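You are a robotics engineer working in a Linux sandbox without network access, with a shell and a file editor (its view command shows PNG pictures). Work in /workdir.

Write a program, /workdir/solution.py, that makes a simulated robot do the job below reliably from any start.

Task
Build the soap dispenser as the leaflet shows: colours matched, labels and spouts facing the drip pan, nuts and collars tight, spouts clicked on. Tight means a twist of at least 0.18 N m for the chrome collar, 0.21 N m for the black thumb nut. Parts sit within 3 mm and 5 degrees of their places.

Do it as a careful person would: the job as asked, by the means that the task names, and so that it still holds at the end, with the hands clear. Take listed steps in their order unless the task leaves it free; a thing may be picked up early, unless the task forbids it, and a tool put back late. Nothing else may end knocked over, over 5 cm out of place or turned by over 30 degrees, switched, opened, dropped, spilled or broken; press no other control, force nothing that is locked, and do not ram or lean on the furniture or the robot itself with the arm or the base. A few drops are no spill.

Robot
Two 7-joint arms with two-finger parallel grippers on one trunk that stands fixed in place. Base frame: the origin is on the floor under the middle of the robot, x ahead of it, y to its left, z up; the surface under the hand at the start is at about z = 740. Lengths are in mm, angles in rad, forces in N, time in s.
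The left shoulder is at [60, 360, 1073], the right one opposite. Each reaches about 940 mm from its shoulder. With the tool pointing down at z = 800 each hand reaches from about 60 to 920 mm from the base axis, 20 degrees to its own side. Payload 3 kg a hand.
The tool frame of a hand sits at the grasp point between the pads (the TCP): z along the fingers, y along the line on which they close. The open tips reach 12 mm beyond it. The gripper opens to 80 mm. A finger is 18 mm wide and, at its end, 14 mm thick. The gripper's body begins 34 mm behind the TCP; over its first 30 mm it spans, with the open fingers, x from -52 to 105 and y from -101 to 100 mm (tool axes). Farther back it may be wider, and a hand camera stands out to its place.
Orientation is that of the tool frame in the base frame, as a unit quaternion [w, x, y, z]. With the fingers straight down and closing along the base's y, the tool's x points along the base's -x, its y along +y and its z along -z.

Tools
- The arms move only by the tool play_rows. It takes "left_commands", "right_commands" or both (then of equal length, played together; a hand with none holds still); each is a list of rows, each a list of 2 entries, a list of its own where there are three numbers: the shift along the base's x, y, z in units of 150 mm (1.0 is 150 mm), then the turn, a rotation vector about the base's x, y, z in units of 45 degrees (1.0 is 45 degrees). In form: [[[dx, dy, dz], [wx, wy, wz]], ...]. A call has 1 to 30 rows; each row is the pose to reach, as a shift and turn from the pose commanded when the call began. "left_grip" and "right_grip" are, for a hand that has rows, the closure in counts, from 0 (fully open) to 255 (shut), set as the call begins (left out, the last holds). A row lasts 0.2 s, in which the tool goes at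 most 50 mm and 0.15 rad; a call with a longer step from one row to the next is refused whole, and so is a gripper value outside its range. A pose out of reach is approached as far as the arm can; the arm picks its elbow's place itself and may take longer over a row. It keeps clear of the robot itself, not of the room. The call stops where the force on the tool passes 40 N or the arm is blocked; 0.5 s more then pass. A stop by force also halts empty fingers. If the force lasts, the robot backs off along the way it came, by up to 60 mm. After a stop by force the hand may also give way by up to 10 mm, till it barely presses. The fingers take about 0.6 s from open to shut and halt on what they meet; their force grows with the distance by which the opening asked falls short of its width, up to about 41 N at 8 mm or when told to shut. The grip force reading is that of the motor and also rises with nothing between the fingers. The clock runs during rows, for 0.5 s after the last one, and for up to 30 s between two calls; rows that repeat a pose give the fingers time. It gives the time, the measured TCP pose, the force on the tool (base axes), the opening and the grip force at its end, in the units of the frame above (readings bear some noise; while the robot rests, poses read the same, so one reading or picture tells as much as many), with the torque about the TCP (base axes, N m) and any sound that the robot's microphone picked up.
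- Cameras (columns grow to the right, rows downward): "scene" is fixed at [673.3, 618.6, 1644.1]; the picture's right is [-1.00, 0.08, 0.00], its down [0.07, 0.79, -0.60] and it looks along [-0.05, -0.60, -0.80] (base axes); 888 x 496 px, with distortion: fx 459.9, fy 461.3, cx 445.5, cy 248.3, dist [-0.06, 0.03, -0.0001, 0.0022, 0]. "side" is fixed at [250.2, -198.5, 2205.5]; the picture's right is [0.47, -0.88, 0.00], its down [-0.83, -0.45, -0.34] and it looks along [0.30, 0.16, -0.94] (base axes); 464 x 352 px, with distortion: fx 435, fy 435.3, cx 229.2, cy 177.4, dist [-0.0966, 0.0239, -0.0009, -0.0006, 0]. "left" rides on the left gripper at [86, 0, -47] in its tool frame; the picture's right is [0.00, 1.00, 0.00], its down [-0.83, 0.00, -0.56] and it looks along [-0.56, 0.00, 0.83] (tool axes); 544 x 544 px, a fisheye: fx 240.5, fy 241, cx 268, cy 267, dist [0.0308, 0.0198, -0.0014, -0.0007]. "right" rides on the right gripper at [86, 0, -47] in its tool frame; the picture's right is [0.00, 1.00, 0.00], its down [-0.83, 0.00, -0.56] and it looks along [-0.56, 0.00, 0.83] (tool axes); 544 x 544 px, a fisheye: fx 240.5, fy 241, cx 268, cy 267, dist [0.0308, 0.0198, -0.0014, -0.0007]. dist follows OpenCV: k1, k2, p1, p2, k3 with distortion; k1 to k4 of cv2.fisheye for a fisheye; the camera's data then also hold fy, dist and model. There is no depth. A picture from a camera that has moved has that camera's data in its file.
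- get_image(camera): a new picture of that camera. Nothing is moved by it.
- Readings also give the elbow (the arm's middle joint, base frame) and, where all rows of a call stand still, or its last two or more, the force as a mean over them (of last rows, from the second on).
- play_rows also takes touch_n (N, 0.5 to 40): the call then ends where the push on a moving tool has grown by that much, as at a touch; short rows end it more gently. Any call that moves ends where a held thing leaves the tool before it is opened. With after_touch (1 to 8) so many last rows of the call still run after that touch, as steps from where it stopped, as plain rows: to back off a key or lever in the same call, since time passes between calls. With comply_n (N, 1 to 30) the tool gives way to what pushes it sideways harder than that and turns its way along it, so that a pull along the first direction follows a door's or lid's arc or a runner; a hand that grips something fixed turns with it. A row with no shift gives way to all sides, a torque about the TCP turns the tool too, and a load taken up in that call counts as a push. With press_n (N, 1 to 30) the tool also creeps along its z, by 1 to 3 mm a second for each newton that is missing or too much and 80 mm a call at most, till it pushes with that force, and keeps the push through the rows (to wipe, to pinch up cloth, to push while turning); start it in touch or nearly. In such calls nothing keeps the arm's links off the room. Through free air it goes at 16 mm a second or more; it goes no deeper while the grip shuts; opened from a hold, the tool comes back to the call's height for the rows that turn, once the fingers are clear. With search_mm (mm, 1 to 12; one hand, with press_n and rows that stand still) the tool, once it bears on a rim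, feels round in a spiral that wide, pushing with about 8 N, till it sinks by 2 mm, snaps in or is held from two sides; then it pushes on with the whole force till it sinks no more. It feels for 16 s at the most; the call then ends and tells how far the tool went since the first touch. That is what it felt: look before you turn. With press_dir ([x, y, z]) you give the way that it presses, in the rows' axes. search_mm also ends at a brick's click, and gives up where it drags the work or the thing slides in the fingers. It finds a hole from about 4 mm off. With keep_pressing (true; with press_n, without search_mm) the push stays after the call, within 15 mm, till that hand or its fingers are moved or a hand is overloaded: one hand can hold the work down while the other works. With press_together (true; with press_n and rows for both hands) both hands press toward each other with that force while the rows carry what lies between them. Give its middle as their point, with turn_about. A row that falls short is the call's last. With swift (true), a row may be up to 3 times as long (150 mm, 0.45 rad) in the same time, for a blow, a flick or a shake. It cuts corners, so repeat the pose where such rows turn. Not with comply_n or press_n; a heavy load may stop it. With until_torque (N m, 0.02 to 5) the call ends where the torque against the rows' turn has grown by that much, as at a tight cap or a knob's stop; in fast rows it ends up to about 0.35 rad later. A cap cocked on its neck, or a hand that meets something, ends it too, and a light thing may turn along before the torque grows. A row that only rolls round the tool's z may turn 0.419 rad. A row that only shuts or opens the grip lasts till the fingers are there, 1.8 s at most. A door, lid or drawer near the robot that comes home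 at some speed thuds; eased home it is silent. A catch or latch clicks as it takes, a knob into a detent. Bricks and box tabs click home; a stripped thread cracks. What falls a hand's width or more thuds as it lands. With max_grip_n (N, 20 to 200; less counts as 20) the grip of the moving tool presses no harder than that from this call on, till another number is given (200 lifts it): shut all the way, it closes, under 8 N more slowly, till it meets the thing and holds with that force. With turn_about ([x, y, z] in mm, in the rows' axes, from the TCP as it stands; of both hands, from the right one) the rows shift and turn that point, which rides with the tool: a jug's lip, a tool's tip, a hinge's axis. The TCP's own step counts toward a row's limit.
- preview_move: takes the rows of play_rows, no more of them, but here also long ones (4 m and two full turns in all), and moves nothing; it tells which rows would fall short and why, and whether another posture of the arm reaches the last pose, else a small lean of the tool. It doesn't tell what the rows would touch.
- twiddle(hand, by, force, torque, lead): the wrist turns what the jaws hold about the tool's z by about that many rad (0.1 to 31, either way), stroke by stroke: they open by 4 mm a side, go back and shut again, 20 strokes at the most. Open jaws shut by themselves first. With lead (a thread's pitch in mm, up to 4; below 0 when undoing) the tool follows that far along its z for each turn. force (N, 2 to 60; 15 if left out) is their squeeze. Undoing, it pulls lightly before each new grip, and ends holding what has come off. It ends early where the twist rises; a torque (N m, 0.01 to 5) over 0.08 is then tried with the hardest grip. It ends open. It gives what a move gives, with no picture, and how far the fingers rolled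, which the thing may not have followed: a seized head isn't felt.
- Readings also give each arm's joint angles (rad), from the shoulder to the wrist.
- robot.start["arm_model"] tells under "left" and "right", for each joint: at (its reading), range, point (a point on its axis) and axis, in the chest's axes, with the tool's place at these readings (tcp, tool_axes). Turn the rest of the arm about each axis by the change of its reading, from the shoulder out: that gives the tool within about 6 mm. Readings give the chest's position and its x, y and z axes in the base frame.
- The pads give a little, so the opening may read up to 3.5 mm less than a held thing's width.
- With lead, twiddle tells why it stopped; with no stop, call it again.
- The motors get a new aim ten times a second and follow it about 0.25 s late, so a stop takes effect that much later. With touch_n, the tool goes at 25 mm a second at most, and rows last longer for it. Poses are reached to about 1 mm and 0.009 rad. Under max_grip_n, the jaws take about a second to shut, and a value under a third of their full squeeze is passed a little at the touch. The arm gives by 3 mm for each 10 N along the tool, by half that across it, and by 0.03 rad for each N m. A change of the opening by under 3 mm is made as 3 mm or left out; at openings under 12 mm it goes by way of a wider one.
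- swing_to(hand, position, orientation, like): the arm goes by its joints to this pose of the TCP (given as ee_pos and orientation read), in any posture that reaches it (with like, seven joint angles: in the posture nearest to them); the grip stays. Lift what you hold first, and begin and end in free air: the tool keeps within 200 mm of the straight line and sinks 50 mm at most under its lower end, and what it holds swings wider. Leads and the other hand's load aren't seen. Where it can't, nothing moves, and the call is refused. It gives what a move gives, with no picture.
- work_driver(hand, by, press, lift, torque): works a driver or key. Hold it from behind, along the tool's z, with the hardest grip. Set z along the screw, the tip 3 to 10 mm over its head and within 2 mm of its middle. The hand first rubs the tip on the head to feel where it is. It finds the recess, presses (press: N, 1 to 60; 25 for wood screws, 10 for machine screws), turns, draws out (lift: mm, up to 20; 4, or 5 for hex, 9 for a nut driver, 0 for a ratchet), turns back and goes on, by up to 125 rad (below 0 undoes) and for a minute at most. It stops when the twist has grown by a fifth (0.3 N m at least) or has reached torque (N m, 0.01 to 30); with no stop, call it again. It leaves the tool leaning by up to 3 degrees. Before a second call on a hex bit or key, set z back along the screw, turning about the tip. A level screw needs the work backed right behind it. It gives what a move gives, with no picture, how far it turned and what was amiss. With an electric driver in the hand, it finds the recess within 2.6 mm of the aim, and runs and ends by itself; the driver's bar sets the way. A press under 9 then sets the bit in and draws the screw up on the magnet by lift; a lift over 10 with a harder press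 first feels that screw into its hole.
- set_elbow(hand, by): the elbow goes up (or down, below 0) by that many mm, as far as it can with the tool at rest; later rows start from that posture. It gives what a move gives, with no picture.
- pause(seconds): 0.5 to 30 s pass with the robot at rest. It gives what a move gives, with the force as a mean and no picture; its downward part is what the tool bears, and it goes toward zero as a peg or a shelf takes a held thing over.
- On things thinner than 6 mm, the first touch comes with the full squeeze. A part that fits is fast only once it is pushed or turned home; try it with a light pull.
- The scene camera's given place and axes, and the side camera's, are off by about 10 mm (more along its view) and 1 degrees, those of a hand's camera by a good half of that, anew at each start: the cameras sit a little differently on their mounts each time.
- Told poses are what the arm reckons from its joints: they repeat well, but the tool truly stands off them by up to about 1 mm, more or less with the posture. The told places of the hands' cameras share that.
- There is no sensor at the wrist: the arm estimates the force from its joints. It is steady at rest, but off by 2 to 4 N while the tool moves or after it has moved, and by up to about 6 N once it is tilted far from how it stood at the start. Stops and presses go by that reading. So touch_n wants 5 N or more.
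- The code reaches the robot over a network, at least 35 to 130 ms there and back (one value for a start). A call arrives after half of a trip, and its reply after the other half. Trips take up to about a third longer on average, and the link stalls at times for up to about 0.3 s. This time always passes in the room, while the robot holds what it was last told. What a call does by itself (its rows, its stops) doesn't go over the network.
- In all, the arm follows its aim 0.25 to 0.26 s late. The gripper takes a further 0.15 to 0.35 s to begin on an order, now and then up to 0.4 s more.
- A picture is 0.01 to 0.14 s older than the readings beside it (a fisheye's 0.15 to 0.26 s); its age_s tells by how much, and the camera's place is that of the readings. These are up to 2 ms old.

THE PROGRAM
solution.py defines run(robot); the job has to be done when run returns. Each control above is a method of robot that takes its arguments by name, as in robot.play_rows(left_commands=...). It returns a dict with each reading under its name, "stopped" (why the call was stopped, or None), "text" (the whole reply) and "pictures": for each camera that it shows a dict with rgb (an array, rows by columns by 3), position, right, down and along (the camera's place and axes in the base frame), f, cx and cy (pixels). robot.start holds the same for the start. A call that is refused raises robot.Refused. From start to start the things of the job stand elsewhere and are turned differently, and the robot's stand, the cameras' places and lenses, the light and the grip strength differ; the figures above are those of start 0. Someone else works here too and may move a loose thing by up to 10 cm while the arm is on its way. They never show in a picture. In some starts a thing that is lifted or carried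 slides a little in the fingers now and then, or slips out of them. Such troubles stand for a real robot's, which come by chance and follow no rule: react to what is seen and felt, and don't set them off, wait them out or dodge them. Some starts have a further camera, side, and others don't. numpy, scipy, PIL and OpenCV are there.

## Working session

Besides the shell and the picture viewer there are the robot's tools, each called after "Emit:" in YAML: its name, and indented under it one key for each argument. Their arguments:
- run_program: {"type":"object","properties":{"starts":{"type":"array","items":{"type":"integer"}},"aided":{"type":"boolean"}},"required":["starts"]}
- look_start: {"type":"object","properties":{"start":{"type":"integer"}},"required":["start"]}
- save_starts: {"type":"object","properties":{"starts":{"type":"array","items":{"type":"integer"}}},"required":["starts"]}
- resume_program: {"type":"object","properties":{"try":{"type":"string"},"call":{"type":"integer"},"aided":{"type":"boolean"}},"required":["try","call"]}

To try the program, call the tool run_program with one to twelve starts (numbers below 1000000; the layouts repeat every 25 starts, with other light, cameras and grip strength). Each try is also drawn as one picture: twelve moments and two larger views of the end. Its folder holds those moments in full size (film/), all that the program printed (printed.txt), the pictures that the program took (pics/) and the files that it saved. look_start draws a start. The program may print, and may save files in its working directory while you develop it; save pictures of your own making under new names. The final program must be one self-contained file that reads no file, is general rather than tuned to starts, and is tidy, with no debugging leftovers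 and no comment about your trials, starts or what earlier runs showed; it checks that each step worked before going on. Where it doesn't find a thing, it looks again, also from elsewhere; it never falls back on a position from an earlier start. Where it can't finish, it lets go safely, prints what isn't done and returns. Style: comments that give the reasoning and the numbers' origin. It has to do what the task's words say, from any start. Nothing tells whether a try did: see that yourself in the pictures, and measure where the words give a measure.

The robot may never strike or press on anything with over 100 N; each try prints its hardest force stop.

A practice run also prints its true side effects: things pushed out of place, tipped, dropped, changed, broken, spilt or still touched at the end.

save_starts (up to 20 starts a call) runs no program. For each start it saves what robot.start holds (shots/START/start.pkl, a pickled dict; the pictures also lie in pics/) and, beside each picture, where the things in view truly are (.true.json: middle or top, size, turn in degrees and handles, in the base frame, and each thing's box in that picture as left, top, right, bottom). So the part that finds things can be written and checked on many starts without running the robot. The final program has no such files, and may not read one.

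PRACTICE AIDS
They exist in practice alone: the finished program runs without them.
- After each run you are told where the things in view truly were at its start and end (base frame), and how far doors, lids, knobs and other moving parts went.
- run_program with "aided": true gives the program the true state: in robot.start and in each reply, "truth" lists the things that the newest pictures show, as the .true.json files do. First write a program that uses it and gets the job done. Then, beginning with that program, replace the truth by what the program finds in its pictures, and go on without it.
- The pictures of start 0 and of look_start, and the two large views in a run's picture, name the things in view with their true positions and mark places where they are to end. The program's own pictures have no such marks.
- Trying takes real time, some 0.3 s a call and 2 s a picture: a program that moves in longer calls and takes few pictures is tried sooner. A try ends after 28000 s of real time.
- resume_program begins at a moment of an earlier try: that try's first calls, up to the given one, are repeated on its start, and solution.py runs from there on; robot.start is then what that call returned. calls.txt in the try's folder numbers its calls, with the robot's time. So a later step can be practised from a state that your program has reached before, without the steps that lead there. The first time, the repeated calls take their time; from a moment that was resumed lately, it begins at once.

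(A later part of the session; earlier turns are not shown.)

```bash
cd /workdir && wc src/*.py dev/70_dev.py && cat src/60_job.py
```

```text
   258   1427  10930 src/10_geometry.py
   242   1493  10293 src/20_parts.py
   234   1646  12798 src/30_vision.py
   126    918   7711 src/32_search.py
   386   2984  23615 src/34_world.py
   178   1230   9180 src/40_arm.py
   290   2796  20203 src/50_plan.py
   248   1623  13211 src/55_scout.py
   421   2503  21704 src/60_job.py
    73    716   5490 dev/70_dev.py
  2456  17336 135135 total


# --------------------------------------------------------------------------------------------
# The job.
# --------------------------------------------------------------------------------------------

TOUCH = 6.0                  # N: over the 4 N by which the force reading errs in a move


class Job(Scout):
    def steps(self):
        """Give each part its place. Returns the parts in the leaflet's order."""
        w = self.world
        by_side = lambda parts: sorted(parts, key=lambda part: 0 if part.T is None else -part.T[1, 3])
        steps = [(w.pan, w.base, (-70, 0, 0)), (w.grid, w.pan, (0, 0, 3.8)),
                 *((tile, w.base, (-35, tile.y, 0)) for tile in w.tiles),
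                 *((flask, w.base, (0, flask.y, 0)) for flask in w.flasks), (w.bar, w.base, (0, 0, 90.5)),
                 *((nut, w.base, (0, y, 95.5)) for nut, y in zip(by_side(w.nuts), (POSTS, -POSTS))),
                 *((part, flask, (0, 0, z)) for parts, z in ((by_side(w.pumps), 111), (by_side(w.collars), 99), (w.spouts, 131))
                   for part, flask in zip(parts, w.flasks))]
        for part, host, offset in steps:
            part.host, part.on_host = host, shift(offset)
        return [part for part, _, _ in steps]

    def build(self):
        world = self.world
        self.begin()
        if self.missing():                 # what stands where isn't known could be knocked over
            self.search_table(self.survey())
        self.find(world.base)
        world.base.placed = True
        order = self.steps()
        # The step that is due is always the first one not done, so what gets knocked out is put back.
        for _ in range(len(order) + 6):
            to_come = [part for part in order if not part.done]
            if to_come:
                self.bring(to_come[0], to_come)
            else:
                self.review(world.base.middle)
                if all(part.done for part in order):
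                    return

    def bring(self, part, to_come=(), away=()):
        """Put a part in its place and make it fast, in as many moves as that takes. Given points
        to keep away from, only set it aside."""
        troubles = []
        for _ in range(20):
            try:
                if self.advance(part, to_come, away):
                    return
            except (Trouble, self.robot.Refused) as trouble:
                print(f"{part.name}: {trouble}")
                self.let_go()
                troubles.append(type(trouble))
                if len(troubles) == 8 or troubles.count(Missing) == 2:
                    break
        raise Trouble(f"the {part.name} could not be put in its place")

    def advance(self, part, to_come, away):
        """Do the next thing that a part needs. Returns whether that was the last."""
        self.find(part)
        if not part.upright and not part.inspected:
            self.inspect(part)
        if part.faces is not None and not len(away):
            self.look_for_label(part)
        # A part that only fell into its place may be caught just over it: it is put in anew.
        part.placed = part.placed or (part.fitted and part.sits)
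        if part.placed:
            if not part.done:
                (self.tighten if part.thread else self.point)(part)
            return part.done
        if part.kind.name in ("flask", "pump"):                  # these are what gets in the hand's way
            self.make_room(to_come)
        # What leans is set on its foot first, and so is a part whose label is still hidden.
        move = self.next_move(part, len(away) or part.faces is not None or (part.kind.stands and not part.upright), away)
        if not move:
            return False
        try:
            if not self.approach(part, move):
                return False
            self.pick(part, move)
            if move.final:
                self.rake(move.arm, to_come)
                self.fit_in(part, move)
            else:
                self.set_down(move.arm, move.to)
        except (Trouble, self.robot.Refused) as trouble:
            if not isinstance(trouble, Slip):                    # another grip may do better
                part.misses.append(move.start @ move.grasp)
            raise
        return len(away) > 0 or part.done

    # ---- Making room

    def effort(self, part, *without):
        """How awkward it is to take a part where it is; infinite if it can't be done."""
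        return self.planner.take(part, self.world.relief(part, *without))[1].min()

    def make_room(self, to_come):
        """Set aside now what the hand could no longer get at when its turn comes."""
        for k, part in enumerate(to_come[1:], 1):
            if part.T is None and part.last is not None:
                self.review(place(part.last, part.kind.middle))
            if part.T is not None:
                with self.world.supposing({other: other.seat for other in to_come[:k]}):
                    shut_in = np.isinf(self.effort(part))
                if shut_in and np.isfinite(self.effort(part)):
                    self.bring(part, away=[part.middle])

    def next_move(self, part, aside, away):
        """A move for the part; if there is none, a loose part that is in the way is set aside first."""
        move = self.planner.plan(part, part.seat, aside, away)
        if move:
            return move
        gaps = {other: other.solids.distance(part.middle[None])[0] for other in self.world.loose(part)}
        near = [other for other in sorted(gaps, key=gaps.get)[:5] if gaps[other] < 125]
        # First its neighbours, alone or together; then what may take up the room to set it down in.
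        for groups in ([[other] for other in near] + [near[:k] for k in range(2, len(near) + 1)],
                       [[other] for other in gaps if other not in near]):
            options = []
            for group in groups:
                with self.world.supposing(dict.fromkeys(group)):
                    if freed := self.planner.plan(part, part.seat, aside, away):
                        options.append((freed.cost + Planner.STAGE * len(group), freed.to, group))
            for _, to, group in sorted(options, key=lambda option: option[0]):
                needed = np.concatenate([place(T, part.kind.skin[::len(part.kind.skin) // 20]) for T in (part.T, to)])
                for other in group:
                    if self.planner.plan(other, other.seat, True, needed):
                        self.bring(other, away=needed)
                        return None
        part.ghosts.append(part.middle)
        part.lose()
        raise Trouble("no hand can get at it")

    def rake(self, arm, to_come):
        """With a pump in hand, push out into the open what stands in too tight a nook for a hand."""
        world = self.world
        for part in world.loose() if arm.part in world.pumps else ():
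            if part in to_come and part.kind.radius < 45 and np.isinf(self.effort(part, *world.loose())):
                for _ in range(6):
                    push = self.effort(part, *world.loose()) > 7 and self.planner.push(arm, part)
                    if not push:
                        break
                    self.travel(arm, raised(push[0], 35))
                    if self.lower(arm, push[0], 1.5) < 3:
                        arm.line(push[1], 5, touch_n=TOUCH)
                    arm.line(raised(arm.pose, 45), DESCENT, rest=2)
                    if not arm.holding:
                        raise Slip()
                    view = self.look(arm)
                    self.check_hold(arm, view)
                    self.inspect(part, [view])

    # ---- Taking

    def lower(self, arm, T, enough, step=5):
        """Go straight down towards a pose until a touch. Returns how far over it the hand ends. The
        force reading can err by as much as a touch, so one that comes too early is tried again."""
        for _ in range(5):
            before = arm.pose[2, 3]
            stopped = arm.line(T, step, touch_n=TOUCH)
            short = arm.pose[2, 3] - T[2, 3]
            if arm.part and not arm.holding:
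                raise Slip()
            if not stopped and short > 1.5:                      # it bears on something: ease off
                arm.play([raised(arm.pose, short - 0.5)])
            if not stopped or short <= enough or before - arm.pose[2, 3] < 0.8:
                break
        return short

    def approach(self, part, move):
        """Go over the part and look again. Returns whether the planned move still holds."""
        view = self.look(move.arm, raised(move.start @ move.grasp, HOVER), move.opening)
        # One picture tells distance and turn poorly; the earlier ones make up for that.
        T = self.world.refine(part, part.T, [view, *part.views], FLAT, CLOSE_UP)[1]
        if part.kind.fold == 0 and part.upright:                 # a round part keeps the turn it was given
            T = shift(T[:3, 3] - part.T[:3, 3]) @ part.T
        evidence, moved = self.world.evidence(part, T, [view]), part.off(T)
        if not part.inspected and (evidence < 1.2 * part.kind.seen or moved > 3):
            self.inspect(part)
            return False
        if evidence < part.kind.seen:      # it was seen from close by a moment ago: the fingers hide it
            return True
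        move.start, part.T = T @ inverse(part.T) @ move.start, T
        return moved < 3.5

    def pick(self, part, move):
        arm, tool = move.arm, move.start @ move.grasp
        arm.width, rise = move.width, self.planner.rise(part, part.T, self.world.relief(part)) + 10
        arm.line(raised(tool, HOVER - 8))
        blocked = self.lower(arm, tool, 1.5) > 2.5
        if not blocked:
            arm.grip(0, max_grip_n=200)
        if blocked or not arm.holding:
            gap = arm.gap
            arm.grip(move.opening)
            arm.line(raised(arm.pose, HOVER), DESCENT)
            part.ghosts.append(part.middle)
            part.lose()
            raise Trouble("the hand met something on its way down" if blocked else f"the jaws shut to {gap} mm, not {move.width}")
        # The pads centre the part and square it up; along them it stays as it was seen.
        x, _, z, _, tip, _ = unscrew(inverse(arm.pose) @ tool)
        arm.part, arm.hold, arm.origin = part, screw(np.array([x, 0, z, 0, tip, 0])) @ inverse(move.grasp), move.start
        part.last, part.T, part.fitted, part.turned, part.ghosts = part.T, None, False, 0.0, []
        arm.line(raised(arm.pose, rise), DESCENT)
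        if not arm.holding:
            raise Slip()

    # ---- Putting

    def check_hold(self, arm, view):
        """A part may have slid down or tipped between the pads, and a spout may have turned."""
        part, T = arm.part, arm.pose @ arm.hold
        closing = arm.pose[:3, 1]
        axes = np.transpose([unit(np.cross(closing, Z)), closing, unit(np.cross(np.cross(closing, Z), closing))])
        evidence, seen = self.world.refine_swivelled(part, T, [view], (0.7, 0.3, 4, 0.3, 5, 0.5), CLOSE_UP, axes)
        with self.world.supposing({part: T}):
            if part.off(seen) > 1.5 and evidence > max(self.world.evidence(part, T, [view]) + 0.1, part.kind.seen):
                arm.hold = inverse(arm.pose) @ seen

    def check_host(self, part, view):
        """Whether the place for a part is still about where it was. One picture doesn't tell the
        base's place better than the survey did, unless it has been pushed. A flask or the pan has
        play, and is fitted anew."""
        world = self.world
        evidence, T = world.refine_base([view])
        moved = np.linalg.norm(place(T @ inverse(world.base.T), part.seat[:3, 3]) - part.seat[:3, 3])
        if evidence > world.base.kind.seen and 3 < moved < 7:
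            world.move(world.base, T)
        if part.host is not world.base:
            sign, T = world.refine(part.host, part.host.T, [view], (1, 1, 0.1, 0.1, 0.1, 1))
            world.move(part.host, T if sign > part.host.kind.seen else part.host.T)
        return evidence > 0.15 and moved < 7

    def release(self, arm):
        """Open and rise straight. The part is taken to be where the hand held it."""
        part, T = arm.part, arm.pose @ arm.hold
        arm.grip(min(max(arm.width + 12, 13), 80))
        arm.part, part.T, part.views, part.inspected = None, T, [], False
        arm.line(arm.drawn_in(raised(arm.pose, HOVER)), DESCENT, rest=2)

    def set_down(self, arm, T):
        part = arm.part
        rise = self.planner.rise(part, T, self.world.relief()) + 20
        self.check_hold(arm, self.look(arm, raised(T @ inverse(arm.hold), rise)))
        tool = T @ inverse(arm.hold)
        arm.line(raised(tool, rise - 3))
        if abs(T[2, 2]) > 0.99 and not part.kind.stands:         # into a holder
            self.insert(arm, tool)
        else:
            self.lower(arm, raised(tool, -7), 10)
        self.release(arm)
        fallen = part.kind.levelled(part.T)                      # let go of on its edge, it falls onto its nearest side
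        part.T = raised(fallen, place(T, part.kind.skin)[:, 2].min() - place(fallen, part.kind.skin)[:, 2].min())

    def insert(self, arm, tool):
        """Lower a part into its place; where it catches on the rim, feel or tap round the spot. It
        is in once it is well under the rim: it may have slid down a few mm in the fingers."""
        kind = arm.part.kind
        self.lower(arm, raised(tool, kind.entry + 3), 1)
        taps = [(0, 0)] + [(radius, 60 * k + 30 * ring) for ring, radius in enumerate((1.1, 2.2)) for k in range(6)]
        for radius, towards in taps:
            aim = shift(radius * leaning(90, towards)) @ tool
            if radius:
                arm.play([raised(arm.pose, 3), raised(aim, arm.pose[2, 3] + 3 - aim[2, 3])])
            over, allowed = self.lower(arm, raised(aim, -7), 9, 3) - 7, min(kind.entry / 2, 5)
            # Feeling round bears on the rim all the while, so it is only for parts that go into the base itself.
            if not radius and allowed <= over < kind.entry + 5 and kind.name in ("pan", "tile", "nut"):
                arm.play([raised(arm.pose, 1)])
                if arm.feel():
                    allowed = kind.entry - 1
                over = arm.pose[2, 3] - tool[2, 3]
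            if over < allowed and arm.holding:
                return True
        return False

    def snap(self, arm, tool):
        """Put a spout on its stem and push it home. That takes about 12 N, by which the arm gives some 7 mm."""
        arm.heard = ""
        if self.insert(arm, tool):
            home = raised(arm.pose, tool[2, 3] - arm.pose[2, 3])
            for deep in (raised(home, -8), raised(home, -12)):
                if "snap" not in arm.heard:
                    arm.play(between(arm.pose, deep, 3) + [deep] + between(deep, home, 6), touch_n=24)
        arm.part.tight = "snap" in arm.heard
        return arm.part.tight

    def point(self, part):
        """A spout that is clicked on still turns on its stem: turn it to face the drip pan."""
        grasps, cost, start = self.planner.take(part, self.world.relief(part))
        a, g = np.unravel_index(np.where(grasps.fine, cost, np.inf).argmin(), cost.shape)
        if np.isinf(cost[a, g]):
            raise Trouble("no hand can get at it to turn it")
        arm, tool = self.arms[a], start[a, g] @ grasps.T[g]
        self.look(arm, raised(tool, HOVER), grasps.opening[g])
        if self.lower(arm, tool, 1.5) < 2.5:
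            arm.grip(0, max_grip_n=30)
            arm.roll(part.yaw, 2, 0)
            arm.grip(grasps.opening[g])
        arm.line(raised(arm.pose, HOVER), DESCENT, rest=2)
        self.verify(part, [self.look(arm)])

    def fit_in(self, part, move):
        arm, spin = move.arm, inverse(part.seat) @ move.to
        rise = self.planner.rise(part, part.seat, self.world.relief()) + 18
        view = self.look(arm, raised(part.seat @ spin @ inverse(arm.hold), rise))
        self.check_hold(arm, view)
        with self.world.supposing({part: arm.pose @ arm.hold}):                  # it hides what is behind it
            as_known = self.check_host(part, view)
        if as_known or part.retried:
            tool = part.seat @ spin @ inverse(arm.hold)
            arm.line(raised(tool, rise - 4))
            if self.snap(arm, tool) if part in self.world.spouts else self.insert(arm, tool):
                self.release(arm)
                part.fitted = True
                return self.verify(part, [self.look(arm)])
            arm.line(raised(tool, rise), DESCENT)
        self.let_go()
        self.measure_hosts(part)
        part.retried = True
        raise Trouble("it does not go in" if as_known else "its place is not as it was seen before")

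    def verify(self, part, views):
        """See that a part sits in its place: from over it and, where that leaves a doubt, from all round."""
        world, part.T = self.world, part.seat
        evidence, T = world.refine_swivelled(part, part.seat, views, SNUG)
        if evidence < part.kind.seen:
            views = self.close_ups(part)
            evidence, T = world.refine_swivelled(part, part.seat, views, SNUG, most=60)
        if evidence > 0.8 * part.kind.seen:
            part.T = T
        elif not part.tight:               # a click tells more than a poor picture
            part.lose()
            raise Trouble("it does not sit in its place")
        if part.kind.label is not None:
            if world.label_shares(part, views)[0, 1] < 0.15:
                views = self.look_at_face(part, part.T)
            bare, weight = world.label_shares(part, views)[0]
            if weight > 0.08 and bare > 0.26 * weight:
                part.lose()
                raise Trouble("its label is not in front")
        part.placed = True

    def let_go(self):
        """After trouble: put back what is still held, and note what is not."""
        for arm in self.arms:
            part = arm.part
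            if part and arm.holding:
                try:
                    self.set_down(arm, arm.origin)
                except (Trouble, self.robot.Refused) as trouble:
                    print(f"{part.name}: {trouble}")
            if arm.part:
                self.release(arm)
                part.lose()

    # ---- Screwing

    def stroke(self, arm, thread, most, test):
        """Shut on a threaded part, turn it by up to so much, and let go. Returns how far the hand
        turned and the twist (N m) that the part held against it in the end, or None for no part."""
        start, arm.width = arm.twist(arm.pose), thread.width
        # At this squeeze the pads slip at some 0.6 N m: well over what is asked, and no thread strips.
        arm.grip(0, max_grip_n=30)
        found = arm.holding
        if found and not test:
            arm.roll(most, 20, thread.pitch, until_torque=0.35)
        if found:
            arm.roll(12, 3, thread.pitch)
        turned, torque, joint = start - arm.twist(arm.pose), arm.read("ft_torque")[2], arm.read("joint angles")[6]
        arm.grip(thread.width + 10)
        # The torque reading is rough. The wrist gives by 0.03 rad for each N m, and how far it
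        # springs back as the jaws open tells the twist better.
        twist = 0.25 * (torque - arm.read("ft_torque")[2]) + 0.75 * arm.side * (joint - arm.read("joint angles")[6]) / 0.03
        return (turned, twist) if found else None

    def tighten(self, part):
        """Turn a nut or a collar, stroke by stroke, until it holds against the fingers twice running."""
        thread = THREADS[part.kind.name]
        aim, full = tool_at(place(part.seat, (0, 0, thread.height - thread.sink))), 360 * thread.sink / thread.pitch
        arm = max(self.arms, key=lambda arm: arm.posture(aim)[0])
        first = arm.side * np.degrees(arm.last_joint.mean()) + 125
        tool = aim @ turn(Z, arm.twist(aim) - first)
        self.look(arm, arm.drawn_in(raised(tool, HOVER - 15)), thread.width + 12)
        found, held = self.lower(arm, tool, 1.5) < 2.5, 0
        while found and held < 2 and part.turned < full + 900:
            at = first - arm.twist(arm.pose)
            if at > 200:
                arm.roll(-at, 23, thread.pitch)
                at = 0
                if apart(arm.pose, tool)[0] > 0.8:
                    arm.play([tool])
            if found := self.stroke(arm, thread, 235 - at, held):
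                part.turned, held = part.turned + found[0], held + 1 if found[1] > 0.8 * thread.twist else 0
        # One that binds before its thread is run down is cocked, and is taken off again.
        part.tight = held == 2 and part.turned > 0.8 * full
        if found and not part.tight:
            self.readings.update(self.robot.twiddle(hand=arm.name, by=-np.radians(min(part.turned, full) + 90), lead=-thread.pitch))
            arm.grip(thread.width + 10)
            part.fitted = False
        arm.line(arm.drawn_in(raised(arm.pose, HOVER - 15)), DESCENT)
        if not part.tight:
            part.lose()
            self.measure_hosts(part)
            raise Trouble("it does not run down its thread" if found else "the fingers do not find it on its thread")
        part.T = part.seat


def run(robot):
    cv2.setNumThreads(1)
    job = Job(robot)
    try:
        job.build()
    except (Trouble, robot.Refused) as trouble:
        print(f"Stopped: {trouble}.")
        job.let_go()
    for arm in job.arms:
        with contextlib.suppress(Trouble, robot.Refused):
            job.park(arm)
    undone = [part.name for part in job.world.parts if not part.done and part is not job.world.leaflet]
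    print("Not done: " + ", ".join(undone) + "." if undone else "The dispenser is built.")
```

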